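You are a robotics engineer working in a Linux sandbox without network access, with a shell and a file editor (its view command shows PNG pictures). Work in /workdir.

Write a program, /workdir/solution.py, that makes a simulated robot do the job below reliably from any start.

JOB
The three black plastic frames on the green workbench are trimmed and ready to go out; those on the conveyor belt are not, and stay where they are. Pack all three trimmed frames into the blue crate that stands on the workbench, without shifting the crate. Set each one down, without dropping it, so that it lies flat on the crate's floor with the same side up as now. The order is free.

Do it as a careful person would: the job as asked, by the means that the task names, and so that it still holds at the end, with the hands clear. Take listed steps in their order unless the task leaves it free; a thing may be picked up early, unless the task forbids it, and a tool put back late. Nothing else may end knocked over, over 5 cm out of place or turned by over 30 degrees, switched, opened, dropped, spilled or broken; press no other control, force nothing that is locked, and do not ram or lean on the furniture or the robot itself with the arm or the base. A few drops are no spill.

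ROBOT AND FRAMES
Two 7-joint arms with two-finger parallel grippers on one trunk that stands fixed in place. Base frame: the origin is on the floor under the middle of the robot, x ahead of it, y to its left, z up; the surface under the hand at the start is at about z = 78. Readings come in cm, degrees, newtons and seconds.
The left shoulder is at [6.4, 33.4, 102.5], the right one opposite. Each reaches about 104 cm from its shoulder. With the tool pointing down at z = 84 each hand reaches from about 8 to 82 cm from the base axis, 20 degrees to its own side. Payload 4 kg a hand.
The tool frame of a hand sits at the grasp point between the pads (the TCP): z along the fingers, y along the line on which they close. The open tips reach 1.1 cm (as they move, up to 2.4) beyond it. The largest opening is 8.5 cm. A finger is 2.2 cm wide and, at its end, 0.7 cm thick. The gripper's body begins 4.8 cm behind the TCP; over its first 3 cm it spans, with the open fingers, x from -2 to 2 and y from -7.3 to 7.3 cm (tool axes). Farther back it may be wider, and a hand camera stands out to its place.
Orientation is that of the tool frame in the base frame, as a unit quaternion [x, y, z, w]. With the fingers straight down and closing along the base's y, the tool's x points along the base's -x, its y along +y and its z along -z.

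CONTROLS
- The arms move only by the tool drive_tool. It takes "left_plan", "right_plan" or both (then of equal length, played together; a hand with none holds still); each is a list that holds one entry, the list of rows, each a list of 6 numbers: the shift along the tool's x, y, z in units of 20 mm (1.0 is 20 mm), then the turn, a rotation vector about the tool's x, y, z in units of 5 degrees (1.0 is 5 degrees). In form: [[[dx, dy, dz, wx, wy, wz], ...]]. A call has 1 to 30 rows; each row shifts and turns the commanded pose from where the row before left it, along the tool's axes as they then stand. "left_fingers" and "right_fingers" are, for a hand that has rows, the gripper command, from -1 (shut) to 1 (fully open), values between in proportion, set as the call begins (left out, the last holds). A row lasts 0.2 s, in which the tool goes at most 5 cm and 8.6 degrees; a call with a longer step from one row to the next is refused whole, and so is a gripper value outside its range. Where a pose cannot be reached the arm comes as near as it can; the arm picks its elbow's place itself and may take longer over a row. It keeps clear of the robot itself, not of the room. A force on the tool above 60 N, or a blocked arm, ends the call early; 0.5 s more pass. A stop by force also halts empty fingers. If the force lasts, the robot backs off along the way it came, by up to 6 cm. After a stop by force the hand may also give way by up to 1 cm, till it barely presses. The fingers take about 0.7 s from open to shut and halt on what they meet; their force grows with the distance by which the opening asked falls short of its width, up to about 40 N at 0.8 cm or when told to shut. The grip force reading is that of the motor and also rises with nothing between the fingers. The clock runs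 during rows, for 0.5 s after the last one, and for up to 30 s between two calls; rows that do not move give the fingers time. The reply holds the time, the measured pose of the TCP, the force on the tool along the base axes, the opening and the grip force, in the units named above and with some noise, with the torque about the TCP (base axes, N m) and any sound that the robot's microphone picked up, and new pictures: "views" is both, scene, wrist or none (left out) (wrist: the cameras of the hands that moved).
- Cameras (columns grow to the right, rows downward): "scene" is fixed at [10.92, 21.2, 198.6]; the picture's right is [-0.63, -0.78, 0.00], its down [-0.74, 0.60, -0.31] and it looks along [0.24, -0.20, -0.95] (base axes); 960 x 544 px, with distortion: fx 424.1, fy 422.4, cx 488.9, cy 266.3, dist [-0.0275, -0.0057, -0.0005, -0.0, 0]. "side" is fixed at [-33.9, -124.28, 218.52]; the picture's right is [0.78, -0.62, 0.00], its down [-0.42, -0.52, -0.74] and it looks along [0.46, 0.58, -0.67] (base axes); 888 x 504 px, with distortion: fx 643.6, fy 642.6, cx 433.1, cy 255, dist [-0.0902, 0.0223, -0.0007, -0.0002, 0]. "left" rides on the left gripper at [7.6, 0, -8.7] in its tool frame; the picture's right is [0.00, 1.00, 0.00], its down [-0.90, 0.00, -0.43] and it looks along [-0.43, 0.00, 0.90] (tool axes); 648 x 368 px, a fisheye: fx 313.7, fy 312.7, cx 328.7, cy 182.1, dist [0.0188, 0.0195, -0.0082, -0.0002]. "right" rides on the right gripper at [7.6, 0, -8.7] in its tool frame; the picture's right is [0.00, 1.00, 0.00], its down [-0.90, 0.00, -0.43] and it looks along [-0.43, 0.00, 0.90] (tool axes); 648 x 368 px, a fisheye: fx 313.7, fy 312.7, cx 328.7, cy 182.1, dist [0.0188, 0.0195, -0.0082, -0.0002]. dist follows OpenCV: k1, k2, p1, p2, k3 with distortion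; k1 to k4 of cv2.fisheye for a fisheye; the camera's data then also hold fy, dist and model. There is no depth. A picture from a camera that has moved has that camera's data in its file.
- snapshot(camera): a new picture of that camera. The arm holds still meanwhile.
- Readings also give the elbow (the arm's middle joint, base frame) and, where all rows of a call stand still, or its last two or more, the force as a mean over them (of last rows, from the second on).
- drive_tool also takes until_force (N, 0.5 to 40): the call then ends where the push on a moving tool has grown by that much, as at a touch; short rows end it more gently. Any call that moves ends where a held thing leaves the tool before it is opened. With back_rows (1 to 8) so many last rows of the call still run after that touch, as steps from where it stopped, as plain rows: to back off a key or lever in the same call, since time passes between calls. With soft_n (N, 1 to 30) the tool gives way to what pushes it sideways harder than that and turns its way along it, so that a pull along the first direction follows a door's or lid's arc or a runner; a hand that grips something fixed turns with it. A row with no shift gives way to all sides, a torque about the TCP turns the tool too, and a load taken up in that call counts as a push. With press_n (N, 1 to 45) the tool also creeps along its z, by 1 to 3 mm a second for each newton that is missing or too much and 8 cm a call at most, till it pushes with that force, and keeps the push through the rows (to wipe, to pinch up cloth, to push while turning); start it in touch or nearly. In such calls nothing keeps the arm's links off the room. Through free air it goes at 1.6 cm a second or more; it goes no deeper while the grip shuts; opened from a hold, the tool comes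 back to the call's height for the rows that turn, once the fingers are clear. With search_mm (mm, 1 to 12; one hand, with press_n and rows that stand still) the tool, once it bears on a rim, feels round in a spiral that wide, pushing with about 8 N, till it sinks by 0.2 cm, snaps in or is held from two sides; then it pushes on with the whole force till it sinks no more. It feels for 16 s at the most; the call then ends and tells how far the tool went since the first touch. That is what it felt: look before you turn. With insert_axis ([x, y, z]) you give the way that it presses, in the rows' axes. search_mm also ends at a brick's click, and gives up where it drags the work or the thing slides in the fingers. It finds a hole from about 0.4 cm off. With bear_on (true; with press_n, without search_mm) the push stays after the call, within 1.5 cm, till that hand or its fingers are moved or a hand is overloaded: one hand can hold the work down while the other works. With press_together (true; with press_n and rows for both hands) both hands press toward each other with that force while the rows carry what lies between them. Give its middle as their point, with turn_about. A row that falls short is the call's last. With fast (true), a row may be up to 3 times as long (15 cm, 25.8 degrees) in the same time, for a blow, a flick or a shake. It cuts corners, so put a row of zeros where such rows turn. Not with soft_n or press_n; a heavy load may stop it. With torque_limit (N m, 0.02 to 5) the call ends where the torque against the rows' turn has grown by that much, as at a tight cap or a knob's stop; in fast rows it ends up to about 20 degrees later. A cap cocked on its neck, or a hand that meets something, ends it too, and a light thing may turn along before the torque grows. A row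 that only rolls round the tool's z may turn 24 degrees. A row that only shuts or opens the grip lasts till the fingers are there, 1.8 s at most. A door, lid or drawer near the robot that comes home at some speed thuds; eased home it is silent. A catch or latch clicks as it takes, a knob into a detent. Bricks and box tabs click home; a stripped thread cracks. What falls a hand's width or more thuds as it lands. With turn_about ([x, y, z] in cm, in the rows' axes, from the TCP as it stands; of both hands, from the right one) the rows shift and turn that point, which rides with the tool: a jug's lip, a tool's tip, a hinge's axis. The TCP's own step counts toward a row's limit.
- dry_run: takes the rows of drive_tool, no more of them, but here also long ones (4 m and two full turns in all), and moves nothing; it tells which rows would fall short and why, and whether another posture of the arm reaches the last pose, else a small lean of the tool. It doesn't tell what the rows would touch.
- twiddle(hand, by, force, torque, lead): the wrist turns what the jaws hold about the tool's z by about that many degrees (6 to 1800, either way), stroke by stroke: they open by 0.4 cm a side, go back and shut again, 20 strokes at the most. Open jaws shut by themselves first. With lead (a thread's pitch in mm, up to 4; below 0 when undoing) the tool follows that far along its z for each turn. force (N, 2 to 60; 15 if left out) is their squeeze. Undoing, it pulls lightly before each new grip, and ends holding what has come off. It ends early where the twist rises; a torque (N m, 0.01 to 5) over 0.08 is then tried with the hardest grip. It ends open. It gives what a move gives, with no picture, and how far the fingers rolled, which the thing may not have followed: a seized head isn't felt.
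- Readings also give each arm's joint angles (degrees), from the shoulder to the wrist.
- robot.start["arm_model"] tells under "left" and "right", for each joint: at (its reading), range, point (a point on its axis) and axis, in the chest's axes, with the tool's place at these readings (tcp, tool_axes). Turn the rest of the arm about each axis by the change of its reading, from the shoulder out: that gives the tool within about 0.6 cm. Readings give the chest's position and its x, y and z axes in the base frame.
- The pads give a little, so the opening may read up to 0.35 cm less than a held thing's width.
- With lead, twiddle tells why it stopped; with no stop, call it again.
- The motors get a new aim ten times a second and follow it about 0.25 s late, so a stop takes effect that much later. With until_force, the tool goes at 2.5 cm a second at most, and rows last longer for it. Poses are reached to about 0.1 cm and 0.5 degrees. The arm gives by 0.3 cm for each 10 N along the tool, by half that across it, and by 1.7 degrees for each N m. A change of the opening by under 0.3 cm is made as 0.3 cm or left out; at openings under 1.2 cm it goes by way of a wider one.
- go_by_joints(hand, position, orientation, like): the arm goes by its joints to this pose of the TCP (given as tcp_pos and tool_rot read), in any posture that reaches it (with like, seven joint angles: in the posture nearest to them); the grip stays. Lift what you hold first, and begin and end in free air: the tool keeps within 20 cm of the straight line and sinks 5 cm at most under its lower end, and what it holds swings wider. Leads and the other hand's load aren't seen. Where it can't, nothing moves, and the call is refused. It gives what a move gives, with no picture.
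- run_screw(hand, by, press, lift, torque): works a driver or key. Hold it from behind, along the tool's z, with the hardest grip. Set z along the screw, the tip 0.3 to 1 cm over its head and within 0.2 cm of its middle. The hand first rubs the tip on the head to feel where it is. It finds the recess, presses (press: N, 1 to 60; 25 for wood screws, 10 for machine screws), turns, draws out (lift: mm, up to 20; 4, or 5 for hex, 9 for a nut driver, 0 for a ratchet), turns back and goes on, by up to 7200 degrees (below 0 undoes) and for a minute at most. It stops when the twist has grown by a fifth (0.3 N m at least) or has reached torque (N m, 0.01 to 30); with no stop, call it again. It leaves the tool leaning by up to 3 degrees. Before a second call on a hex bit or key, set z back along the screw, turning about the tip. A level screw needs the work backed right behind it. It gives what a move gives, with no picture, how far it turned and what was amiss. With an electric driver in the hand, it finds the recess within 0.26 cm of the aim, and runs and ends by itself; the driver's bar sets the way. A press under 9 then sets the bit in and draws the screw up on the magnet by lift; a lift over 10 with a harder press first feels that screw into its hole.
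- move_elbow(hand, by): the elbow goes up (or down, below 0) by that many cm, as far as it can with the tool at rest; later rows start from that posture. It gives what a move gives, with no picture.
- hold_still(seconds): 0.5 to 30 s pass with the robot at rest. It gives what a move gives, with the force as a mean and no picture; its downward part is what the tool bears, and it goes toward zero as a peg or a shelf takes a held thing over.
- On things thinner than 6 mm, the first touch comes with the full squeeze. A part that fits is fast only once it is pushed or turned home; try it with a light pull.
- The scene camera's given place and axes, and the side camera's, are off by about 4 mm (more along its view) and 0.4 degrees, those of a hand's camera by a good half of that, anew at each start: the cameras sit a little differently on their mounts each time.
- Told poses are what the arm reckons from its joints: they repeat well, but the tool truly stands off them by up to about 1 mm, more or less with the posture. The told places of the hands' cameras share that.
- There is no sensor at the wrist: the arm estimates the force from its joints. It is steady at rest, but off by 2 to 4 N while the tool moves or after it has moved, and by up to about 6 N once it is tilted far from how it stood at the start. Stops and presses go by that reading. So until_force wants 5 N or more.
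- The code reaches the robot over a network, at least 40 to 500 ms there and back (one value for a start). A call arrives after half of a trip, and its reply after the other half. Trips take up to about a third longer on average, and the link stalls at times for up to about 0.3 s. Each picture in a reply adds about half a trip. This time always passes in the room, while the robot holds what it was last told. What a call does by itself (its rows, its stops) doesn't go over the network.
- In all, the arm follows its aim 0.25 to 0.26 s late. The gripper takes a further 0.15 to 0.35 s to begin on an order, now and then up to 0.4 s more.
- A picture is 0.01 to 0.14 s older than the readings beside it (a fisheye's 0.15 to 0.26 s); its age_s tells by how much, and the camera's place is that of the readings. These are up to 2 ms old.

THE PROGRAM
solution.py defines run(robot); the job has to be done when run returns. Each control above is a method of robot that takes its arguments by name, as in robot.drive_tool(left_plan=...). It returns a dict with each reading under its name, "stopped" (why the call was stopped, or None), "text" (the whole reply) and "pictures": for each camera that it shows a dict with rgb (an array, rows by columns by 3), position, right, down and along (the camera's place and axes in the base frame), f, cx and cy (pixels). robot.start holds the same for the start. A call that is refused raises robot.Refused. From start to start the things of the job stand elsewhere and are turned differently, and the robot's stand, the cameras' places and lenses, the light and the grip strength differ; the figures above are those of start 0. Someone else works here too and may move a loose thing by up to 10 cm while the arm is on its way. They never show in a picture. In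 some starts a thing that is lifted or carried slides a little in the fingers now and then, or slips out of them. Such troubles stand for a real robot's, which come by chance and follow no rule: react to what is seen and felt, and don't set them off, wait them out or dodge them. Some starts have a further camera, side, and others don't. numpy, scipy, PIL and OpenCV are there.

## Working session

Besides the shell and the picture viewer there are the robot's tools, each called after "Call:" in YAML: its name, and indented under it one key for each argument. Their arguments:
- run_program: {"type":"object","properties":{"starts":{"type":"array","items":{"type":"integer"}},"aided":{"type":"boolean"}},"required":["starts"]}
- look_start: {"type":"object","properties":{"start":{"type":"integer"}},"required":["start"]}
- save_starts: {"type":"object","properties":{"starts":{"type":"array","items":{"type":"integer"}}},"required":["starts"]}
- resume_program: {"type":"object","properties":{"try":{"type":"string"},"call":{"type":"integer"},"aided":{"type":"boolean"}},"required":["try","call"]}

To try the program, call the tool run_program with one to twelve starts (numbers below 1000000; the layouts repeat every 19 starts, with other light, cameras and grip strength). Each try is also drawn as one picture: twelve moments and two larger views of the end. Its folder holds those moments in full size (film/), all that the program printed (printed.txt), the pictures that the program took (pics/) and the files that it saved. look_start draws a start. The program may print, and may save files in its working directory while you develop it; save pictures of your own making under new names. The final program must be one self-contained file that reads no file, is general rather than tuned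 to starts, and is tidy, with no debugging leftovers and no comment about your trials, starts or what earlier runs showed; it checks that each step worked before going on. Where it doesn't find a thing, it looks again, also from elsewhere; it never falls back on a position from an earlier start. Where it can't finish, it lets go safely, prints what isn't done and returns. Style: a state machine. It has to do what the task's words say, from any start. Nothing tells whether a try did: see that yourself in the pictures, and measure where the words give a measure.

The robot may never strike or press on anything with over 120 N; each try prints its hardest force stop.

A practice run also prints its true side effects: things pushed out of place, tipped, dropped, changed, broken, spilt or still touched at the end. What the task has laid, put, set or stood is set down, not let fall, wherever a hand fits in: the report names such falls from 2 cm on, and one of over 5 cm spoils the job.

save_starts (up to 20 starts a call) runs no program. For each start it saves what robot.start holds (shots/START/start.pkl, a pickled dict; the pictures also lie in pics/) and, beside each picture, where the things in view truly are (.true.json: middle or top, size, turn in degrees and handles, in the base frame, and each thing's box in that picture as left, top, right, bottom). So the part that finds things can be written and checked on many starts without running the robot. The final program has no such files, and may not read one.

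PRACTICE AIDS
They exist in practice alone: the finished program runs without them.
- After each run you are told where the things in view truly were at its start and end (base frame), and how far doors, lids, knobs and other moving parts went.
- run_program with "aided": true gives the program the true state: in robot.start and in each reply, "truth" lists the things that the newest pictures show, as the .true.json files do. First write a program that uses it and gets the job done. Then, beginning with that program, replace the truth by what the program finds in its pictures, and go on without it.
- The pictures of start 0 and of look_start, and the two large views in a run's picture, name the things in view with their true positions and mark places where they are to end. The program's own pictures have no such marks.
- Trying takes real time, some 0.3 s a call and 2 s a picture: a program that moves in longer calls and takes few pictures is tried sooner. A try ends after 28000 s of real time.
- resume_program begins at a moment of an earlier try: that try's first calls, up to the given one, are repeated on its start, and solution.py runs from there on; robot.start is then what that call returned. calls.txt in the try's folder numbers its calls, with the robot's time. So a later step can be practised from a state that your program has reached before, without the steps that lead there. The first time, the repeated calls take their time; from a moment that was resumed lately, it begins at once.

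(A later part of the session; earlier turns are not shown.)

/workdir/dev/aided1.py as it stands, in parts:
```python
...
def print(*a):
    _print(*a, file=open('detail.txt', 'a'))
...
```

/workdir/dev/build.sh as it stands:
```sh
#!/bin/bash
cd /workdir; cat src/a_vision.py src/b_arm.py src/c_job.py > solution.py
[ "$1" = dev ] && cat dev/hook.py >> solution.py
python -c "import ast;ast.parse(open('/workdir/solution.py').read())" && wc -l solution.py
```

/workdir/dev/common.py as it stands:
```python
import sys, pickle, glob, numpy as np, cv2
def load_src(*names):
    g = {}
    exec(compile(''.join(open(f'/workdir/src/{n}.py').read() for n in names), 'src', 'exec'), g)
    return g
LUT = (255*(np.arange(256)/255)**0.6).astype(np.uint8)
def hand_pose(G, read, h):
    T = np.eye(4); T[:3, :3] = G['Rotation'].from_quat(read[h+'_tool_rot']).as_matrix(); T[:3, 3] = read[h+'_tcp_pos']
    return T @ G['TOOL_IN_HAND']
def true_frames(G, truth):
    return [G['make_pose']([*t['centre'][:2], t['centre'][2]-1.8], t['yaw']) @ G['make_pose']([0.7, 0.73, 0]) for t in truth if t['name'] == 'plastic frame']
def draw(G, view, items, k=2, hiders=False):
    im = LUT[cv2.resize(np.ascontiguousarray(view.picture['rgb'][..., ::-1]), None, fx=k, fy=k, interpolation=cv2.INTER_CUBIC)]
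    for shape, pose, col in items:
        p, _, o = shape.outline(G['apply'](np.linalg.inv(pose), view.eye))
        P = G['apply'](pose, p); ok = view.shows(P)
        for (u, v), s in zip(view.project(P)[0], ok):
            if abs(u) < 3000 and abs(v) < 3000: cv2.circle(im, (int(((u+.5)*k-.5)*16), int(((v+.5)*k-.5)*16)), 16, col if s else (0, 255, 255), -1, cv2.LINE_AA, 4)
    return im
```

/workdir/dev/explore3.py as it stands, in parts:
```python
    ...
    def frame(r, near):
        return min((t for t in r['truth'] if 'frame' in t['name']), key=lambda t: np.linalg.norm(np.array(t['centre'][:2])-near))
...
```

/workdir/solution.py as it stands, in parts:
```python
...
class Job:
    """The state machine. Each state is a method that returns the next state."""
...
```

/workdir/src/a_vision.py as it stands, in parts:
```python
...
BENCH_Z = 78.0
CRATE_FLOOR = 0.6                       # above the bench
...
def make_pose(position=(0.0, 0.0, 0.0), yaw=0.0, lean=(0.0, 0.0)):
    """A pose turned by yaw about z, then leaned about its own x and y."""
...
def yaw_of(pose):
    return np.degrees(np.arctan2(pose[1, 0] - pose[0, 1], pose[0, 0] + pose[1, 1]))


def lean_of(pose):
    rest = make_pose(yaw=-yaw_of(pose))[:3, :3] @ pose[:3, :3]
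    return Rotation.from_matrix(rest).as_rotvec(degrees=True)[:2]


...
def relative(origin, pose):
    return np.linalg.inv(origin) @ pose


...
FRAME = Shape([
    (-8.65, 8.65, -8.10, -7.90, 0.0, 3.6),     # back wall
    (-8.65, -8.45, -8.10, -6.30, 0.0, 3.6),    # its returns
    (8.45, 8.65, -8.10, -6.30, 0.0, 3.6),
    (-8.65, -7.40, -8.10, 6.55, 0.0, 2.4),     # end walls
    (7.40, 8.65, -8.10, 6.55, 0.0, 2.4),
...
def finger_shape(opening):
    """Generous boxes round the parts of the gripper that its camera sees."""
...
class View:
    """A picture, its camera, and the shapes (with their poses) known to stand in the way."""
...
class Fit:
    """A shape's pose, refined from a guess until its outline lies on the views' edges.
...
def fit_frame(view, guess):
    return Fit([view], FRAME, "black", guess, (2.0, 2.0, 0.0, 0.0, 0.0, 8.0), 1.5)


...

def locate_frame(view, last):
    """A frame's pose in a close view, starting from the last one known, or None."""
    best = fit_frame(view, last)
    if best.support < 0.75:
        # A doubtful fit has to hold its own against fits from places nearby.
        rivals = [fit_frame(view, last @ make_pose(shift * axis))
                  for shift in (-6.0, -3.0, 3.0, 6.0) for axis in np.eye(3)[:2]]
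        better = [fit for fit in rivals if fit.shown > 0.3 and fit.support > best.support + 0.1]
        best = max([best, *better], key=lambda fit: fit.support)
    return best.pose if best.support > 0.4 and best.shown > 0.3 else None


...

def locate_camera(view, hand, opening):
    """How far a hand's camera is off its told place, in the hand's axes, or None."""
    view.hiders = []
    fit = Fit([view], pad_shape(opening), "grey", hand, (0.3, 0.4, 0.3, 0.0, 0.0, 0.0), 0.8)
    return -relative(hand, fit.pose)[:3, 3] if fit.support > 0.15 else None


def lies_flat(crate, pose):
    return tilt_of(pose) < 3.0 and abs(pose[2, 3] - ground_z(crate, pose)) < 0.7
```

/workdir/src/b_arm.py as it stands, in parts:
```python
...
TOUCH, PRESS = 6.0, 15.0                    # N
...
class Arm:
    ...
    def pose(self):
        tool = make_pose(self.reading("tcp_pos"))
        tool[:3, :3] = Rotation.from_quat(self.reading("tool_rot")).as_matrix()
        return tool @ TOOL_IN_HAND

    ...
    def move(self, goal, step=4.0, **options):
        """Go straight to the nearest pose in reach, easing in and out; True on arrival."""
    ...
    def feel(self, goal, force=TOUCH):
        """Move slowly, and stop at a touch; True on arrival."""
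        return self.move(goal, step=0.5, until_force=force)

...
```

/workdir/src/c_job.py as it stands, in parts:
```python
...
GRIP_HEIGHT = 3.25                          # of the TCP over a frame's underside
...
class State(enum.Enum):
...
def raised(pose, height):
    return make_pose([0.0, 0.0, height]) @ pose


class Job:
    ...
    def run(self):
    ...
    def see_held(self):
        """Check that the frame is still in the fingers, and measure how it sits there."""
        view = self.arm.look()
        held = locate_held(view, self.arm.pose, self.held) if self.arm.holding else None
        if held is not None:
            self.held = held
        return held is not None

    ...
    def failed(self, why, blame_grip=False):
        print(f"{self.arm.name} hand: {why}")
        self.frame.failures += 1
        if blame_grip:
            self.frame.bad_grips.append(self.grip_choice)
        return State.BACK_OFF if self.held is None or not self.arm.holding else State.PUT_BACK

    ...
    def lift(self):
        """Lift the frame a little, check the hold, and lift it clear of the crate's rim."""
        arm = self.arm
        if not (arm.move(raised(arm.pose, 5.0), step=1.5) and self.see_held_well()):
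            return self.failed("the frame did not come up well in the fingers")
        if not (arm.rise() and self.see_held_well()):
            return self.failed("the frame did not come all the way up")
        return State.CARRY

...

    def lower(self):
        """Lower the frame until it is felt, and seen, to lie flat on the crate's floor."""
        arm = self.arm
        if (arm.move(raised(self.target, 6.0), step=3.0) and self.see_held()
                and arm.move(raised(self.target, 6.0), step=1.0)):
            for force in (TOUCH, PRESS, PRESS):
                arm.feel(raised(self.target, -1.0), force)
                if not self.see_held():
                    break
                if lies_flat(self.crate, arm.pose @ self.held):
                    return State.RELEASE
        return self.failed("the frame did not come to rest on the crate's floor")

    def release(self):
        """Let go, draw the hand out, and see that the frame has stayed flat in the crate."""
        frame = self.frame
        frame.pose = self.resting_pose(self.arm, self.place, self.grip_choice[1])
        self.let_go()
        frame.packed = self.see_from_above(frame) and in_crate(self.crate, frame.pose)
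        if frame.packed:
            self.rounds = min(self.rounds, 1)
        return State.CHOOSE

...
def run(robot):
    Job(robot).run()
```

Call:
run_program:
  starts: [2,3,4]
  aided: true

```text
start 2: the program ran to its end; ended at 543 s after 309 calls; force stops 0; side effects: none; picture: runs/015_start2/film.png
truly, at the start (base frame, cm): plastic frame middle [56.6, -37.9, 79.8], turned 99.0 degrees; blue crate top [47.0, 5.0, 78.6], turned -90.0 degrees; plastic frame middle [30.0, -44.3, 79.8], turned -51.0 degrees; plastic frame middle [36.9, 45.5, 79.8], turned 168.0 degrees; blue crate middle [47.0, 5.0, 90.5], turned -90.0 degrees
truly, at the end (base frame, cm): plastic frame middle [44.2, -11.3, 80.4], turned -179.0 degrees; blue crate top [47.0, 5.0, 78.6], turned -90.0 degrees; plastic frame middle [42.7, 5.2, 80.4], turned 0.0 degrees; plastic frame middle [44.3, 21.7, 80.4], turned -180.0 degrees; stretch film roll middle [58.0, 56.0, 90.5], turned -90.0 degrees; black nipper handle middle [36.3, -64.9, 78.5], turned to 20.0 degrees (shut 0.0, open 20.0); sprue nippers middle [32.1, -65.2, 78.5], turned -90.0 degrees
truly, parts that move: black nipper handle turns from 0 (shut) to 20 (open) degrees: 20 at the start, 20 to 20 on the way, 20 at the end; emergency stop knob slides from 0 (shut) to 7 (open) mm: 0 at the start, 0 to 0 on the way, 0 at the end; stop button slides from 0 (shut) to 4 (open) mm: -0 at the start, -0 to -0 on the way, -0 at the end; start button slides from 0 (shut) to 4 (open) mm: -0 at the start, -0 to -0 on the way, -0 at the end; direction switch turns from -45 (shut) to 45 (open) degrees: -45 at the start, -45 to -45 on the way, -45 at the end; eye switch turns from -45 (shut) to 45 (open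) degrees: -45 at the start, -45 to -45 on the way, -45 at the end; speed dial turns from -130 (shut) to 130 (open) degrees: 0 at the start, 0 to 0 on the way, 0 at the end; main switch turns from -45 (shut) to 45 (open) degrees: -45 at the start, -45 to -45 on the way, -45 at the end
right hand: the frame did not come up well in the fingers
right hand: the frame has moved
right hand: the frame did not come to rest on the crate's floor
right hand: a frame is not where it was expected
right hand: the frame did not come to rest on the crate's floor
right hand: the frame did not come to rest on the crate's floor
left hand: the frame did not arrive over the crate
All 3 frames lie flat in the crate.

start 3: the program ran to its end; ended at 399 s after 206 calls; force stops 0; side effects: none; picture: runs/015_start3/film.png
truly, at the start (base frame, cm): plastic frame middle [61.1, -50.3, 79.8], turned 6.0 degrees; blue crate top [52.0, 0.0, 78.6], turned -90.0 degrees; plastic frame middle [37.8, -43.9, 79.8], turned 24.0 degrees; plastic frame middle [35.6, 45.4, 79.8], turned 49.0 degrees; blue crate middle [52.0, 0.0, 90.5], turned -90.0 degrees; gauge switch middle [81.0, -51.2, 83.3], slid to 0.0 (shut 0.0, open 1.8); black nipper handle middle [41.3, -69.9, 78.5], turned to 20.0 degrees (shut 0.0, open 20.0); sprue nippers middle [37.1, -70.2, 78.5], turned -90.0 degrees
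truly, at the end (base frame, cm): plastic frame middle [47.5, -16.3, 80.4], turned 0.0 degrees; blue crate top [52.0, 0.0, 78.6], turned -90.0 degrees; plastic frame middle [47.3, 0.2, 80.4], turned 0.0 degrees; plastic frame middle [47.5, 16.7, 80.4], turned 0.0 degrees; stretch film roll middle [63.0, 51.0, 90.5], turned -90.0 degrees
truly, parts that move: gauge switch slides from 0 (shut) to 18 (open) mm: 0 at the start, 0 to 0 on the way, 0 at the end; black nipper handle turns from 0 (shut) to 20 (open) degrees: 20 at the start, 20 to 20 on the way, 20 at the end; emergency stop knob slides from 0 (shut) to 7 (open) mm: 0 at the start, 0 to 0 on the way, 0 at the end; stop button slides from 0 (shut) to 4 (open) mm: -0 at the start, -0 to -0 on the way, -0 at the end; start button slides from 0 (shut) to 4 (open) mm: -0 at the start, -0 to -0 on the way, -0 at the end; direction switch turns from -45 (shut) to 45 (open) degrees: -45 at the start, -45 to -45 on the way, -45 at the end; speed dial turns from -130 (shut) to 130 (open) degrees: 0 at the start, 0 to 0 on the way, 0 at the end; eye switch turns from -45 (shut) to 45 (open) degrees: -45 at the start, -45 to -45 on the way, -45 at the end
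right hand: the frame did not come up well in the fingers
right hand: the frame did not come to rest on the crate's floor
right hand: a frame is not where it was expected
left hand: the frame did not arrive over the crate
All 3 frames lie flat in the crate.

start 4: the program ran to its end; ended at 430 s after 221 calls; force stops 0; side effects: none; picture: runs/015_start4/film.png
truly, at the start (base frame, cm): plastic frame middle [65.0, -45.7, 79.8], turned -151.0 degrees; blue crate top [57.0, -5.0, 78.6], turned -90.0 degrees; plastic frame middle [38.6, -54.2, 79.8], turned 120.0 degrees; plastic frame middle [42.2, 39.5, 79.8], turned 89.0 degrees; blue crate middle [57.0, -5.0, 90.5], turned -90.0 degrees; black nipper handle middle [46.3, -74.9, 78.5], turned to 20.0 degrees (shut 0.0, open 20.0); gauge switch middle [86.0, -56.2, 83.3], slid to 0.0 (shut 0.0, open 1.8); sprue nippers middle [42.1, -75.2, 78.5], turned -90.0 degrees; blue wiping cloth middle [66.4, -82.0, 78.3], its own corners [[60.1, -76.3, 78.1], [60.0, -76.9, 78.3], [60.3, -76.9, 78.4], [60.6, -76.4, 78.6]], 27% lying open; top drawer middle [47.6, -77.5, 65.0], slid to 0.0 (shut 0.0, open 38.0)
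truly, at the end (base frame, cm): plastic frame middle [53.5, -21.4, 80.4], turned 180.0 degrees; blue crate top [57.0, -5.0, 78.6], turned -90.0 degrees; plastic frame middle [53.6, -5.0, 80.4], turned 180.0 degrees; plastic frame middle [52.3, 11.5, 80.4], turned 0.0 degrees; stretch film roll middle [68.0, 46.0, 90.5], turned -90.0 degrees
truly, parts that move: black nipper handle turns from 0 (shut) to 20 (open) degrees: 20 at the start, 20 to 20 on the way, 20 at the end; gauge switch slides from 0 (shut) to 18 (open) mm: 0 at the start, 0 to 0 on the way, 0 at the end; top drawer slides from 0 (shut) to 380 (open) mm: 0 at the start, 0 to 0 on the way, 0 at the end; start button slides from 0 (shut) to 4 (open) mm: -0 at the start, -0 to -0 on the way, -0 at the end; stop button slides from 0 (shut) to 4 (open) mm: -0 at the start, -0 to -0 on the way, -0 at the end; emergency stop knob slides from 0 (shut) to 7 (open) mm: 0 at the start, 0 to 0 on the way, 0 at the end; speed dial turns from -130 (shut) to 130 (open) degrees: 0 at the start, 0 to 0 on the way, 0 at the end; direction switch turns from -45 (shut) to 45 (open) degrees: -45 at the start, -45 to -45 on the way, -45 at the end
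right hand: the frame did not come up well in the fingers
right hand: the frame has moved
right hand: the frame did not come to rest on the crate's floor
right hand: a frame is not where it was expected
left hand: the frame did not arrive over the crate
All 3 frames lie flat in the crate.
```

```bash
cd /workdir && grep -v "calibrate\|check_crate" runs/015_start2/detail.txt | sed 's/(.* hand): the force on the tool changed by as much as//' | cut -c1-190 | sed -n '22,75p'
```

```text
172.1 enter -> LOWER #30 held [-0.14, -0.0, -3.22, 0.0, 0.0, -0.42] 1.19 42.7
   ! 179.5 stopped in row 14  [] [43.83, 5.97, 81.81] 1.19
180.3 lower -> RELEASE #32 held [-0.14, -0.0, -3.14, 0.0, 0.0, -0.17] 1.19 42.5
186.5 release -> CHOOSE #33 [43.85, 6.1, 78.6, 0.03, 0.0, 0.0] err [0.45, 0.17, -0.0, 0.03]
186.5 choose -> HOVER #33 right (0.3, 180.0) [ -4.  -16.5   0.6]
191.8 hover -> ALIGN #34 [55.89, -37.68, 78.0, 98.27, 0.0, 0.0] err [-0.37, -0.06, 0.0, -0.73]
205.1 align -> GRIP #36 [55.77, -37.47, 78.0, 98.54, 0.0, 0.0] err [-0.15, 0.02, 0.0, -0.46]
210.6 grip -> LIFT #37 held [0.58, -0.0, -3.32, -180.0, 0.0, -0.25] 1.19 42.6
216.4 lift -> CARRY #39 held [0.61, 0.0, -3.29, -180.0, 0.0, -0.01] 1.19 43.0
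220.5 carry -> CHECK_CRATE #40 held [0.59, -0.0, -3.23, 180.0, 0.0, -0.03] 1.19 42.6
228.1 enter -> LOWER #42 held [0.57, -0.0, -3.24, 180.0, 0.0, 0.22] 1.19 42.4
   ! 229.3  ['heard: thud'] [43.15, -12.06, 99.98] 1.92
   DROPPED [43.15, -12.06, 99.97, -0.23, 0.0, 0.0]
234.3 lower -> BACK_OFF #43 held [0.57, -0.0, -3.24, 180.0, 0.0, 0.22] 0.0 33.6
244.6 back_off -> CHOOSE #46 [55.75, -37.7, 78.0, 99.1, 0.0, 0.0] err [-12.35, 25.67, -0.6, -80.9]
244.6 choose -> HOVER #46 right (0.3, 180.0) [ -4.  -16.5   0.6]
251.1 hover -> ALIGN #47 [43.83, -12.01, 78.6, 179.39, 0.0, 0.0] err [-0.43, -0.02, -0.0, -0.61]
264.1 align -> GRIP #49 [43.57, -12.07, 78.6, 179.64, 0.0, 0.0] err [-0.17, 0.04, -0.0, -0.36]
269.8 grip -> LIFT #50 held [0.53, -0.0, -3.24, -180.0, -0.0, 0.12] 1.19 43.0
275.6 lift -> CARRY #52 held [0.38, 0.0, -3.13, 180.0, 0.0, 0.53] 1.19 42.7
277.5 carry -> CHECK_CRATE #53 held [0.38, 0.0, -3.12, 180.0, 0.0, 0.31] 1.19 42.4
285.0 enter -> LOWER #55 held [0.36, 0.0, -3.15, 180.0, -0.0, 0.68] 1.19 42.8
   ! 292.3 stopped in row 15  [] [43.41, -12.13, 81.81] 1.19
   ! 294.9 stopped in row 4   [] [43.44, -12.12, 81.8] 1.19
   ! 297.3 stopped in row 4   [] [43.45, -12.14, 81.8] 1.19
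298.1 lower -> PUT_BACK #59 held [0.59, 0.0, -2.62, -180.0, -0.0, 4.09] 1.19 42.8
   ! 299.9 stopped in row 3   [] [43.43, -12.13, 81.8] 1.19
   ! 301.3 stopped in row 4   [] [43.45, -12.12, 81.8] 1.19
   ! 302.7 stopped in row 4   [] [43.47, -12.13, 81.82] 1.19
302.7 put_back -> BACK_OFF #59 held [0.59, 0.0, -2.62, -180.0, -0.0, 4.09] 1.19 42.7
309.2 back_off -> CHOOSE #60 [44.06, -12.05, 78.6, 179.87, 0.0, 0.0] err [-0.46, -0.08, -0.0, -0.13]
309.2 choose -> HOVER #60 right (0.3, 180.0) [ -4.  -16.5   0.6]
312.4 hover -> ALIGN #61 [44.07, -12.05, 78.6, 179.85, 0.0, 0.0] err [-0.47, -0.08, -0.0, -0.15]
325.4 align -> GRIP #63 [43.88, -12.17, 78.6, -179.66, 0.0, 0.0] err [-0.28, 0.04, -0.0, 0.34]
331.3 grip -> LIFT #64 held [0.39, -0.0, -3.3, -180.0, 0.0, -0.11] 1.19 42.8
337.2 lift -> CARRY #66 held [0.29, 0.0, -3.21, 180.0, -0.0, 0.28] 1.19 42.9
339.0 carry -> CHECK_CRATE #67 held [0.33, 0.0, -3.22, 180.0, 0.0, 0.4] 1.19 43.2
346.3 enter -> LOWER #69 held [0.37, -0.0, -3.25, 180.0, -0.0, 0.34] 1.19 42.8
   ! 353.5 stopped in row 14  [] [43.33, -12.09, 81.9] 1.19
   ! 356.0 stopped in row 4   [] [43.38, -12.07, 81.89] 1.19
   ! 358.5 stopped in row 4   [] [43.38, -12.11, 81.88] 1.19
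359.2 lower -> PUT_BACK #73 held [0.38, 0.0, -2.62, -180.0, -0.0, 3.15] 1.19 42.4
   ! 360.5 stopped in row 3   [] [43.42, -12.07, 81.87] 1.19
   ! 361.9 stopped in row 4   [] [43.41, -12.1, 81.88] 1.19
   ! 363.2 stopped in row 4   [] [43.38, -12.08, 81.86] 1.19
363.2 put_back -> BACK_OFF #73 held [0.38, 0.0, -2.62, -180.0, -0.0, 3.15] 1.19 42.7
369.3 back_off -> CHOOSE #74 [43.87, -12.01, 78.6, -179.43, 0.0, 0.0] err [-0.46, -0.02, -0.0, -0.43]
369.3 choose -> HOVER #74 right (0.3, 180.0) [ -4.  -16.5   0.6]
372.5 hover -> ALIGN #75 [43.87, -12.0, 78.6, -179.28, 0.0, 0.0] err [-0.46, -0.03, -0.0, -0.28]
385.7 align -> GRIP #77 [43.63, -12.1, 78.6, -179.07, 0.0, 0.0] err [-0.21, 0.06, -0.0, -0.07]
391.7 grip -> LIFT #78 held [0.43, -0.0, -3.24, -180.0, 0.0, 0.11] 1.19 42.6
397.5 lift -> CARRY #80 held [0.29, 0.0, -3.17, 180.0, 0.0, 0.69] 1.19 43.1
399.3 carry -> CHECK_CRATE #81 held [0.29, 0.0, -3.14, 180.0, 0.0, 0.46] 1.19 42.1
406.8 enter -> LOWER #83 held [0.28, -0.0, -3.15, 180.0, -0.0, 0.77] 1.19 42.8
```

```bash
cd /workdir/dev && cat > t17.py <<'EOF'
from common import *
G = load_src('a_vision'); globals().update(G)
ims=[]; L=pickle.load(open('/workdir/runs/015_start2/log.pkl','rb'))
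for i in (55,56,58,72):
    l=L[i]; H=hand_pose(G,l['read'],l['cam']); gap=l['read'][l['cam']+'_finger_gap']
    v=View(l['pic'],hiders=[(finger_shape(gap),H)])
    g=H@np.linalg.inv(make_pose([.36,0,3.2],180))
    f=Fit([v], FRAME, "black", g, (1.5, 0.3, 0.7, 2.0, 10.0, 2.0), 1.2)
    r=relative(H,f.pose); print(i,l['tag'],H[2,3],round(f.support,2),r[:3,3].round(2),lean_of(r).round(1))
    ims.append(draw(G,v,[(FRAME,f.pose,(0,0,255))],k=1))
cv2.imwrite('m1.png',np.vstack([np.hstack(ims[:2]),np.hstack(ims[2:])]))
EOF
python t17.py; grep -h "^\S* calibrate" ../runs/015_start2/detail.txt
```

```text
55 lower 87.67 0.77 [ 0.68  0.17 -3.02] [0.3 0.8]
56 lower 81.81 0.59 [ 0.66  0.16 -2.96] [0.5 0.4]
58 lower 81.83 0.77 [ 0.81  0.16 -2.98] [0.5 0.5]
72 lower 81.9 0.68 [ 0.7   0.18 -3.05] [0.5 0.3]
68.8 calibrate -> HOVER #10 [-0.29 -0.19 -0.14]
438.7 calibrate -> HOVER #90 [ 0.14  0.19 -0.06]
```

View /workdir/dev/m1.png

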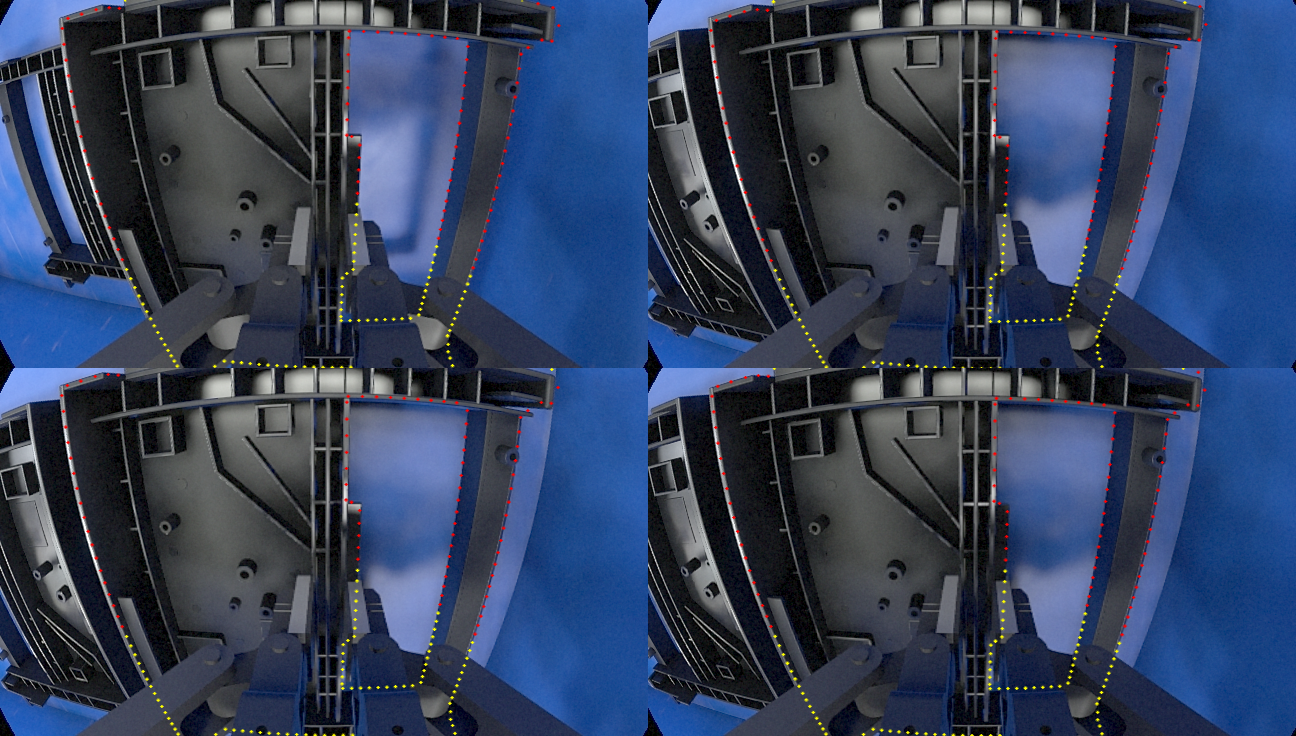

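```bash
cd /workdir && python - <<'EOF'
p='/workdir/src/a_vision.py'; s=open(p).read()
a=s.index("def locate_frame("); b=s.index("def locate_camera(")
s=s[:a]+'''def best_fit(fit_from, guess, other_guesses):
    """The fit from a guess, unless it is doubtful and another guess does clearly better."""
    first = fit_from(guess)
    rivals = map(fit_from, other_guesses) if first.support < 0.75 else []
    better = [fit for fit in rivals if fit.shown > 0.25 and fit.support > first.support + 0.12]
    return max([first, *better], key=lambda fit: fit.support)


def locate_frame(view, last):
    """A frame's pose in a close view, starting from the last one known, or None."""
    fit = best_fit(lambda guess: fit_frame(view, guess), last,
                   [last @ make_pose(shift * axis)
                    for shift in (-6.0, -3.0, 3.0, 6.0) for axis in np.eye(3)[:2]])
    return fit.pose if fit.support > 0.4 and fit.shown > 0.3 else None


def between_pads(held):
    """A frame's pose in the hand's axes, put right: the flat pads hold the rib in their plane."""
    return make_pose(held[:3, 3] * [1.0, 0.0, 1.0], 180.0 * round(yaw_of(held) / 180.0),
                     (0.0, lean_of(held)[1]))


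def locate_held(view, hand, held):
    """A gripped frame's pose in the hand's axes, starting from the last one known, or None."""
    freedom = (1.5, 0.3, 0.7, 2.0, 10.0, 2.0)
    fit = best_fit(lambda guess: Fit([view], FRAME, "black", hand @ guess, freedom, 1.2), held,
                   [make_pose([slide, 0.0, 0.0], 0.0, (0.0, pitch)) @ held
                    for pitch in (-20.0, -10.0, 0.0, 10.0, 20.0) for slide in (-2.0, 0.0, 2.0)])
    seen = fit.support > 0.45 and fit.shown > 0.2
    return between_pads(relative(hand, fit.pose)) if seen else None


'''+s[b:]
open(p,'w').write(s)
p='/workdir/src/c_job.py'; s=open(p).read()
a=s.index("    def lower(self):"); b=s.index("    def release(self):")
s=s[:a]+'''    def lower(self):
        """Lower the frame until the floor is felt; one that hangs askew is pressed level."""
        arm = self.arm
        if arm.move(raised(self.target, 6.0), step=3.0):
            for force in (TOUCH, PRESS, PRESS):
                arm.feel(raised(self.target, -1.0), force)
                if not arm.holding:
                    break
                # A hand that stops higher than it gripped has to see that the frame is down.
                if (arm.pose[2, 3] < BENCH_Z + CRATE_FLOOR + GRIP_HEIGHT + 0.25
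                        or self.see_held() and lies_flat(self.crate, arm.pose @ self.held)):
                    return State.RELEASE
        return self.failed("the frame did not come to rest on the crate's floor")

'''+s[b:]
s=s.replace('''return self.failed("the frame did not come up well in the fingers")''','''return self.failed("the frame did not come up well in the fingers", blame_grip=True)''')
open(p,'w').write(s)
EOF
cd dev; OMP_NUM_THREADS=1 python t14.py; cat > t18.py <<'EOF'
from common import *
from multiprocessing import Pool
import re
G = load_src('a_vision'); globals().update(G)
def one(run):
    L = pickle.load(open(run+'/log.pkl', 'rb')); out=[]; held=None; sh={}; cam=None
    lines=open(run+'/detail.txt').read().split('\n'); ev={}
    for ln in lines:
        m=re.match(r'\S+ choose -> \w+ #\d+ (\w+)',ln)
        if m: cam=m[1]
        m=re.match(r'\S+ calibrate -> \w+ #\d+ \[(.*)\]',ln)
        if m: sh[cam]=np.array(m[1].split(),float)
        m=re.match(r'\S+ grip -> LIFT #(\d+) held (\[.*\])',ln)
        if m: v=eval(m[2]); ev[int(m[1])]=make_pose(v[:3],v[3],v[4:])
    for i,l in enumerate(L):
        if i in ev: held=h0=ev[i]
        if l['cam']=='scene' or l['tag'] not in ('lift','carry','enter','lower'): continue
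        H=hand_pose(G,l['read'],l['cam']); gap=l['read'][l['cam']+'_finger_gap']
        if gap<.8: continue
        v=View(l['pic'],H[:3,:3]@sh[l['cam']],[(finger_shape(gap),H)])
        h=locate_held(v,H,held)
        if h is None: out.append((9,9,9,l['tag'],run[-12:],i)); continue
        held=h; out.append((*(h-h0)[[0,2],3].round(2).tolist(),float(round(lean_of(h)[1]-lean_of(h0)[1],1)),l['tag'],run[-12:],i))
    return out
runs=sorted(glob.glob('/workdir/runs/01[1235]_*'))
with Pool(2) as p: R=sum(p.map(one,runs),[])
A=np.array([r[:3] for r in R]); print(len(R),np.percentile(A,[0,1,50,99,100],axis=0).round(2))
print([r for r in R if abs(r[0])>.6 or abs(r[1])>.45 or abs(r[2])>2.5])
EOF
OMP_NUM_THREADS=1 python t18.py
```

```text
46.013330698013306
[('real', False, [8.3, 4.0], '_start1', 8), ('real', False, [4.3, -3.5], 'start12', 29), ('real', False, [3.7, -6.1], 'start15', 8), ('real', np.True_, [1.3, 0.1], 'start16', 19), ('real', False, [-5.7, 2.1], 'start17', 8), ('real', False, [-1.4, 5.4], 'start19', 28), ('real', False, [5.2, 1.7], 'start20', 8), ('real', False, [0.6, 7.6], 'start23', 8)]
212 []
318 [('false', np.True_, [-0.4, 8.6], 'grip'), ('false', np.True_, [-0.6, 9.0], 'grip'), ('false', np.True_, [0.6, -5.2], 'grip')]
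420 [[-8.60e-01 -6.20e-01 -3.56e+01]
 [-1.70e-01 -4.50e-01 -1.30e+00]
 [ 3.00e-02 -3.00e-02  1.00e-01]
 [ 2.20e-01  3.00e-01  1.48e+00]
 [ 2.80e-01  4.40e-01  5.40e+00]]
[(0.04, -0.54, 0.9, 'lift', '/011_start19', 33), (-0.06, -0.62, 0.7, 'carry', '/011_start19', 34), (0.02, -0.54, 0.6, 'lower', '/011_start19', 36), (-0.0, -0.52, 1.2, 'lower', '/011_start19', 37), (-0.86, 0.04, -35.6, 'lower', '012_start101', 13), (0.16, 0.44, 5.4, 'lower', 's/015_start2', 70)]
```

```bash
cd /workdir && cat > dev/fault_high.py <<'EOF'

# ---- fault: each frame's first grip is shallow, as after a slide
_gp = Job.grip_pose
def _grip_pose(self, arm, frame, choice):
    up = [0.45, 0.85, 0.6][min(self.packed_count, 2)] if frame.failures == 0 else 0.0
    return raised(_gp(self, arm, frame, choice), up)
Job.grip_pose = _grip_pose
EOF
dev/build.sh dev; cat dev/fault_high.py >> solution.py
```

```text
1093 solution.py
```

Call:
run_program:
  starts: [2,5]
  aided: true

```text
start 2: the program ran to its end; ended at 267 s after 139 calls; force stops 0; side effects: none; picture: runs/016_start2/film.png
truly, at the start (base frame, cm): plastic frame middle [56.6, -37.9, 79.8], turned 99.0 degrees; blue crate top [47.0, 5.0, 78.6], turned -90.0 degrees; plastic frame middle [30.0, -44.3, 79.8], turned -51.0 degrees; plastic frame middle [36.9, 45.5, 79.8], turned 168.0 degrees; blue crate middle [47.0, 5.0, 90.5], turned -90.0 degrees
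truly, at the end (base frame, cm): plastic frame middle [44.1, -11.4, 80.4], turned -180.0 degrees; blue crate top [47.0, 5.0, 78.6], turned -90.0 degrees; plastic frame middle [42.6, 5.1, 80.4], turned 0.0 degrees; plastic frame middle [44.2, 21.7, 80.4], turned 180.0 degrees; stretch film roll middle [58.0, 56.0, 90.5], turned -90.0 degrees; black nipper handle middle [36.3, -64.9, 78.5], turned to 20.0 degrees (shut 0.0, open 20.0); sprue nippers middle [32.1, -65.2, 78.5], turned -90.0 degrees
truly, parts that move: black nipper handle turns from 0 (shut) to 20 (open) degrees: 20 at the start, 20 to 20 on the way, 20 at the end; emergency stop knob slides from 0 (shut) to 7 (open) mm: 0 at the start, 0 to 0 on the way, 0 at the end; stop button slides from 0 (shut) to 4 (open) mm: -0 at the start, -0 to -0 on the way, -0 at the end; start button slides from 0 (shut) to 4 (open) mm: -0 at the start, -0 to -0 on the way, -0 at the end; direction switch turns from -45 (shut) to 45 (open) degrees: -45 at the start, -45 to -45 on the way, -45 at the end; eye switch turns from -45 (shut) to 45 (open) degrees: -45 at the start, -45 to -45 on the way, -45 at the end; speed dial turns from -130 (shut) to 130 (open) degrees: 0 at the start, 0 to 0 on the way, 0 at the end; main switch turns from -45 (shut) to 45 (open) degrees: -45 at the start, -45 to -45 on the way, -45 at the end
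right hand: the frame has moved
All 3 frames lie flat in the crate.

start 5: the program ran to its end; ended at 318 s after 152 calls; force stops 0; side effects: none; picture: runs/016_start5/film.png
truly, at the start (base frame, cm): plastic frame middle [60.6, -54.3, 79.8], turned 83.0 degrees; blue crate top [57.0, 0.0, 78.6], turned -90.0 degrees; plastic frame middle [43.0, -47.3, 79.8], turned -90.0 degrees; plastic frame middle [48.2, 44.2, 79.8], turned 106.0 degrees; blue crate middle [57.0, 0.0, 90.5], turned -90.0 degrees; sprue nippers middle [42.2, -70.2, 78.5], turned -90.0 degrees; black nipper handle middle [46.4, -69.9, 78.5], turned to 20.0 degrees (shut 0.0, open 20.0)
truly, at the end (base frame, cm): plastic frame middle [52.2, -16.2, 80.4], turned 0.0 degrees; blue crate top [57.0, 0.0, 78.6], turned -90.0 degrees; plastic frame middle [52.1, 0.3, 80.4], turned 1.0 degrees; plastic frame middle [52.1, 16.8, 80.4], turned 0.0 degrees; stretch film roll middle [68.0, 51.0, 90.5], turned -90.0 degrees
truly, parts that move: black nipper handle turns from 0 (shut) to 20 (open) degrees: 20 at the start, 20 to 20 on the way, 20 at the end; stop button slides from 0 (shut) to 4 (open) mm: -0 at the start, -0 to -0 on the way, -0 at the end; emergency stop knob slides from 0 (shut) to 7 (open) mm: 0 at the start, 0 to 0 on the way, 0 at the end; start button slides from 0 (shut) to 4 (open) mm: -0 at the start, -0 to -0 on the way, -0 at the end; direction switch turns from -45 (shut) to 45 (open) degrees: -45 at the start, -45 to -45 on the way, -45 at the end; speed dial turns from -130 (shut) to 130 (open) degrees: 0 at the start, 0 to 0 on the way, 0 at the end; eye switch turns from -45 (shut) to 45 (open) degrees: -45 at the start, -45 to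 -45 on the way, -45 at the end; gauge switch slides from 0 (shut) to 18 (open) mm: 0 at the start, 0 to 0 on the way, 0 at the end
right hand: the frame did not come up well in the fingers
right hand: the frame has moved
All 3 frames lie flat in the crate.
```

```bash
cd /workdir && for s in 2 5; do grep -v "choose\|hover\|calibrate\|carry ->\|check_crate\|align" runs/016_start$s/detail.txt | sed 's/(.* hand): the force on the tool changed by as much as//' | cut -c1-150; echo; done
```

```text
21.4 unfold -> SURVEY #0
47.9 survey -> CHOOSE #8 [47.6, 5.18, 78.0, 0.13, 0.0, 0.0] [0.9 1.3 0. ] [[32.0, -44.27, 78.0, -51.01], [56.51, -37.24, 78.0, 98.61], [36.03, 44.83, 
88.8 grip -> LIFT #14 held [-0.19, -0.0, -3.75, 0.0, 0.0, 0.05] 1.19 43.2
94.7 lift -> CARRY #16 held [-0.18, -0.0, -3.63, 0.0, 0.0, 0.12] 1.19 42.5
107.3 enter -> LOWER #19 held [-0.1, -0.0, -3.7, 0.0, 0.0, -0.6] 1.19 43.5
   ! 112.6 stopped in row 15  [] [43.79, 6.03, 82.32] 1.19
113.3 lower -> RELEASE #20 held [-0.13, -0.0, -3.66, 0.0, 0.0, -0.42] 1.19 43.2
119.6 release -> CHOOSE #21 [43.78, 5.96, 78.6, -0.25, 0.0, 0.0] err [0.48, 0.13, -0.0, -0.25]
141.5 back_off -> CHOOSE #24 [46.64, -41.35, 78.0, 101.8, 0.0, 0.0] err [-0.33, -0.13, 0.0, 0.8]
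164.1 grip -> LIFT #28 held [0.47, -0.0, -3.3, -180.0, 0.0, -0.02] 1.19 43.2
170.3 lift -> CARRY #30 held [0.42, -0.0, -3.2, -180.0, -0.0, 0.21] 1.19 42.3
181.8 enter -> LOWER #33 held [0.39, 0.0, -3.19, 180.0, -0.0, 0.7] 1.19 42.6
   ! 187.3 stopped in row 14  [] [43.34, -12.05, 81.88] 1.19
187.3 lower -> RELEASE #33 held [0.39, 0.0, -3.19, 180.0, -0.0, 0.7] 1.19 42.8
193.7 release -> CHOOSE #34 [43.83, -12.06, 78.6, 179.95, 0.0, 0.0] err [-0.43, -0.07, -0.0, -0.05]
228.4 grip -> LIFT #40 held [0.47, -0.0, -3.86, -180.0, -0.0, 0.34] 1.19 42.5
234.2 lift -> CARRY #42 held [0.44, 0.0, -3.86, -180.0, 0.0, 0.7] 1.19 42.5
245.1 enter -> LOWER #45 held [0.36, 0.0, -3.82, -180.0, -0.0, 0.65] 1.19 42.8
   ! 250.3 stopped in row 15   [] [43.14, 20.88, 82.46] 1.19
251.1 lower -> RELEASE #46 held [0.41, 0.0, -3.84, -180.0, 0.0, -0.36] 1.19 42.9
257.4 release -> CHOOSE #47 [43.62, 21.09, 78.6, -179.84, 0.0, 0.0] err [-0.12, -0.12, -0.0, 0.16]
261.2 inspect -> DONE #48 [43.57, 21.08, 78.6, -179.6, 0.0, 0.0] err [-0.07, -0.11, -0.0, 0.4]

23.0 unfold -> SURVEY #0
44.9 survey -> CHOOSE #8 [56.93, 0.3, 78.0, 0.33, 0.0, 0.0] [-0.1  0.1  0. ] [[60.22, -53.12, 78.0, 82.87], [44.07, -47.76, 78.0, -90.74], [47.12, 44.
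86.6 grip -> LIFT #13 held [-0.2, 0.0, -3.79, 0.0, 0.0, -0.32] 1.2 29.5
92.7 lift -> CARRY #15 held [-0.14, -0.0, -3.88, 0.0, 0.0, -0.51] 1.2 29.8
105.4 enter -> LOWER #18 held [-0.22, -0.0, -3.85, 0.0, 0.0, -0.71] 1.2 30.2
   ! 111.0 stopped in row 15  [] [53.14, 1.13, 82.35] 1.2
111.9 lower -> RELEASE #19 held [-0.15, -0.0, -3.74, 0.0, 0.0, -0.12] 1.2 30.2
118.4 release -> CHOOSE #20 [53.05, 1.07, 78.6, 0.21, 0.0, 0.0] err [0.26, 0.02, -0.0, -0.79]
144.9 grip -> LIFT #24 held [0.52, 0.0, -4.08, -180.0, 0.0, 0.24] 1.2 29.9
147.3 lift -> PUT_BACK #25 held [0.52, -0.0, -4.13, -180.0, -0.0, -0.01] 1.2 30.1
   ! 150.6 stopped in row 12  [] [59.88, -53.2, 82.11] 1.2
150.6 put_back -> BACK_OFF #25 held [0.52, -0.0, -4.13, -180.0, -0.0, -0.01] 1.2 29.6
157.0 back_off -> CHOOSE #26 [59.89, -53.74, 78.0, 83.18, 0.0, 0.0] err [-0.22, 0.03, 0.0, -0.82]
   ! 179.8 stopped in row 10  [] [59.99, -52.99, 83.99] 2.32
180.6 grip -> BACK_OFF #29 [59.89, -53.37, 78.0, 83.11, 0.0, 0.0] err [-8.36, 4.5, 0.0, -0.89]
186.7 back_off -> CHOOSE #30 [65.16, -45.37, 78.0, 82.86, 0.0, 0.0] err [0.15, 0.11, 0.0, -1.14]
208.0 grip -> LIFT #33 held [-0.34, -0.0, -3.29, 0.0, 0.0, -0.16] 1.2 29.7
214.1 lift -> CARRY #35 held [-0.24, -0.0, -3.3, 0.0, 0.0, 0.19] 1.2 29.7
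225.8 enter -> LOWER #38 held [-0.34, -0.0, -3.38, 0.0, 0.0, 0.13] 1.2 30.0
   ! 231.9 stopped in row 15  [] [53.3, -15.43, 81.89] 1.2
231.9 lower -> RELEASE #38 held [-0.34, -0.0, -3.38, 0.0, 0.0, 0.13] 1.2 29.9
238.3 release -> CHOOSE #39 [53.14, -15.45, 78.6, -0.03, 0.0, 0.0] err [0.24, 0.02, -0.0, -0.03]
274.6 grip -> LIFT #45 held [-0.36, -0.0, -3.81, 0.0, 0.0, 0.11] 1.2 29.8
280.7 lift -> CARRY #47 held [-0.21, -0.0, -3.82, 0.0, 0.0, 0.43] 1.2 29.7
293.4 enter -> LOWER #50 held [-0.25, -0.0, -3.8, 0.0, 0.0, 0.04] 1.2 29.4
   ! 298.8 stopped in row 15   [] [53.09, 17.54, 82.43] 1.2
299.6 lower -> RELEASE #51 held [-0.25, 0.0, -3.78, 0.0, 0.0, -0.06] 1.2 29.6
306.4 release -> CHOOSE #52 [52.95, 17.7, 78.6, -0.36, 0.0, 0.0] err [0.15, 0.17, -0.0, -0.36]
311.9 inspect -> DONE #53 [53.0, 17.62, 78.6, -0.01, 0.0, 0.0] err [0.2, 0.09, -0.0, -0.01]
```

```bash
cd /workdir && cat > dev/fault_crate.py <<'EOF'

# ---- fault: the crate estimate is spoilt during two carries; the left frame shows only in the last round
_done = set(); _carry = Job.carry; _note = Job.note_frames
def _c(self):
    if self.packed_count in (0, 2) and self.packed_count not in _done:
        _done.add(self.packed_count); wrong = self.crate @ make_pose([-6.0, 4.0 - 4.0 * self.packed_count, 0.0], 3.0)
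        for f in self.frames:
            if f.packed: f.pose = wrong @ relative(self.crate, f.pose)
        self.crate = wrong
    return _carry(self)
Job.carry = _c
def _n(self, view):
    r = _note(self, view)
    if self.rounds < 3 and 'all' not in _done: self.frames = [f for f in self.frames if f.pose[1, 3] < 30]
    else: _done.add('all')
    return r
Job.note_frames = _n
EOF
dev/build.sh dev; cat dev/fault_crate.py >> solution.py
```

```text
1093 solution.py
```

Call:
run_program:
  starts: [7,17]
  aided: true

```text
start 7: the program ran to its end; ended at 1470 s after 646 calls; force stops 0; side effects: none; picture: runs/017_start7/film.png
truly, at the start (base frame, cm): plastic frame middle [52.8, -41.2, 79.8], turned -78.0 degrees; blue crate top [47.0, 0.0, 78.6], turned -90.0 degrees; plastic frame middle [29.6, -41.9, 79.8], turned -149.0 degrees; plastic frame middle [41.6, 45.5, 79.8], turned -103.0 degrees; blue crate middle [47.0, 0.0, 90.5], turned -90.0 degrees; emergency stop knob middle [74.8, 37.5, 86.0], slid to 0.0 (shut 0.0, open 0.7); stretch film roll middle [58.0, 51.0, 90.5], turned -90.0 degrees
truly, at the end (base frame, cm): plastic frame middle [42.7, -16.6, 80.4], turned 0.0 degrees; blue crate top [47.0, 0.0, 78.6], turned -90.0 degrees; plastic frame middle [42.5, -0.3, 80.4], turned 0.0 degrees; plastic frame middle [41.6, 47.0, 79.8], turned -98.0 degrees; stretch film roll middle [58.0, 51.0, 90.5], turned -90.0 degrees
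truly, parts that move: emergency stop knob slides from 0 (shut) to 7 (open) mm: 0 at the start, 0 to 0 on the way, 0 at the end; stop button slides from 0 (shut) to 4 (open) mm: -0 at the start, -0 to -0 on the way, -0 at the end; start button slides from 0 (shut) to 4 (open) mm: -0 at the start, -0 to -0 on the way, -0 at the end; direction switch turns from -45 (shut) to 45 (open) degrees: -45 at the start, -45 to -45 on the way, -45 at the end; speed dial turns from -130 (shut) to 130 (open) degrees: 0 at the start, 0 to 0 on the way, 0 at the end; eye switch turns from -45 (shut) to 45 (open) degrees: -45 at the start, -45 to -45 on the way, -45 at the end; main switch turns from -45 (shut) to 45 (open) degrees: -45 at the start, -45 to -45 on the way, -45 at the end; gauge switch slides from 0 (shut) to 18 (open) mm: 0 at the start, 0 to 0 on the way, 0 at the end
The crate has been moved.
The crate has been moved.
left hand: the frame did not come to rest on the crate's floor
left hand: the frame did not come to rest on the crate's floor
left hand: the frame did not come to rest on the crate's floor
left hand: the frame did not come to rest on the crate's floor
left hand: the frame did not come to rest on the crate's floor
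left hand: the frame did not come to rest on the crate's floor
left hand: a frame is not where it was expected
The crate has been moved.
left hand: the frame did not come to rest on the crate's floor
right hand: a frame is not where it was expected
Not done: only 2 of the 3 frames are packed.

start 17: the program ran to its end; ended at 371 s after 185 calls; force stops 0; side effects: none; picture: runs/017_start17/film.png
truly, at the start (base frame, cm): plastic frame middle [65.0, -52.3, 79.8], turned -90.0 degrees; blue crate top [57.0, -5.0, 78.6], turned -90.0 degrees; plastic frame middle [44.6, -50.4, 79.8], turned -119.0 degrees; plastic frame middle [46.6, 42.3, 79.8], turned -145.0 degrees; blue crate middle [57.0, -5.0, 90.5], turned -90.0 degrees; sprue nippers middle [42.1, -75.2, 78.5], turned -90.0 degrees; black nipper handle middle [46.3, -74.9, 78.5], turned to 20.0 degrees (shut 0.0, open 20.0)
truly, at the end (base frame, cm): plastic frame middle [52.5, -21.0, 80.4], turned 0.0 degrees; blue crate top [57.0, -5.0, 78.6], turned -90.0 degrees; plastic frame middle [53.8, -4.5, 80.4], turned -180.0 degrees; plastic frame middle [53.5, 11.5, 80.4], turned 180.0 degrees; stretch film roll middle [68.0, 46.0, 90.5], turned -90.0 degrees
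truly, parts that move: black nipper handle turns from 0 (shut) to 20 (open) degrees: 20 at the start, 20 to 20 on the way, 20 at the end; start button slides from 0 (shut) to 4 (open) mm: -0 at the start, -0 to -0 on the way, -0 at the end; stop button slides from 0 (shut) to 4 (open) mm: -0 at the start, -0 to -0 on the way, -0 at the end; emergency stop knob slides from 0 (shut) to 7 (open) mm: 0 at the start, 0 to 0 on the way, 0 at the end; speed dial turns from -130 (shut) to 130 (open) degrees: 0 at the start, 0 to 0 on the way, 0 at the end; direction switch turns from -45 (shut) to 45 (open) degrees: -45 at the start, -45 to -45 on the way, -45 at the end; eye switch turns from -45 (shut) to 45 (open) degrees: -45 at the start, -45 to -45 on the way, -45 at the end; gauge switch slides from 0 (shut) to 18 (open) mm: 0 at the start, 0 to 0 on the way, 0 at the end
The crate has been moved.
The crate has been moved.
All 3 frames lie flat in the crate.
```

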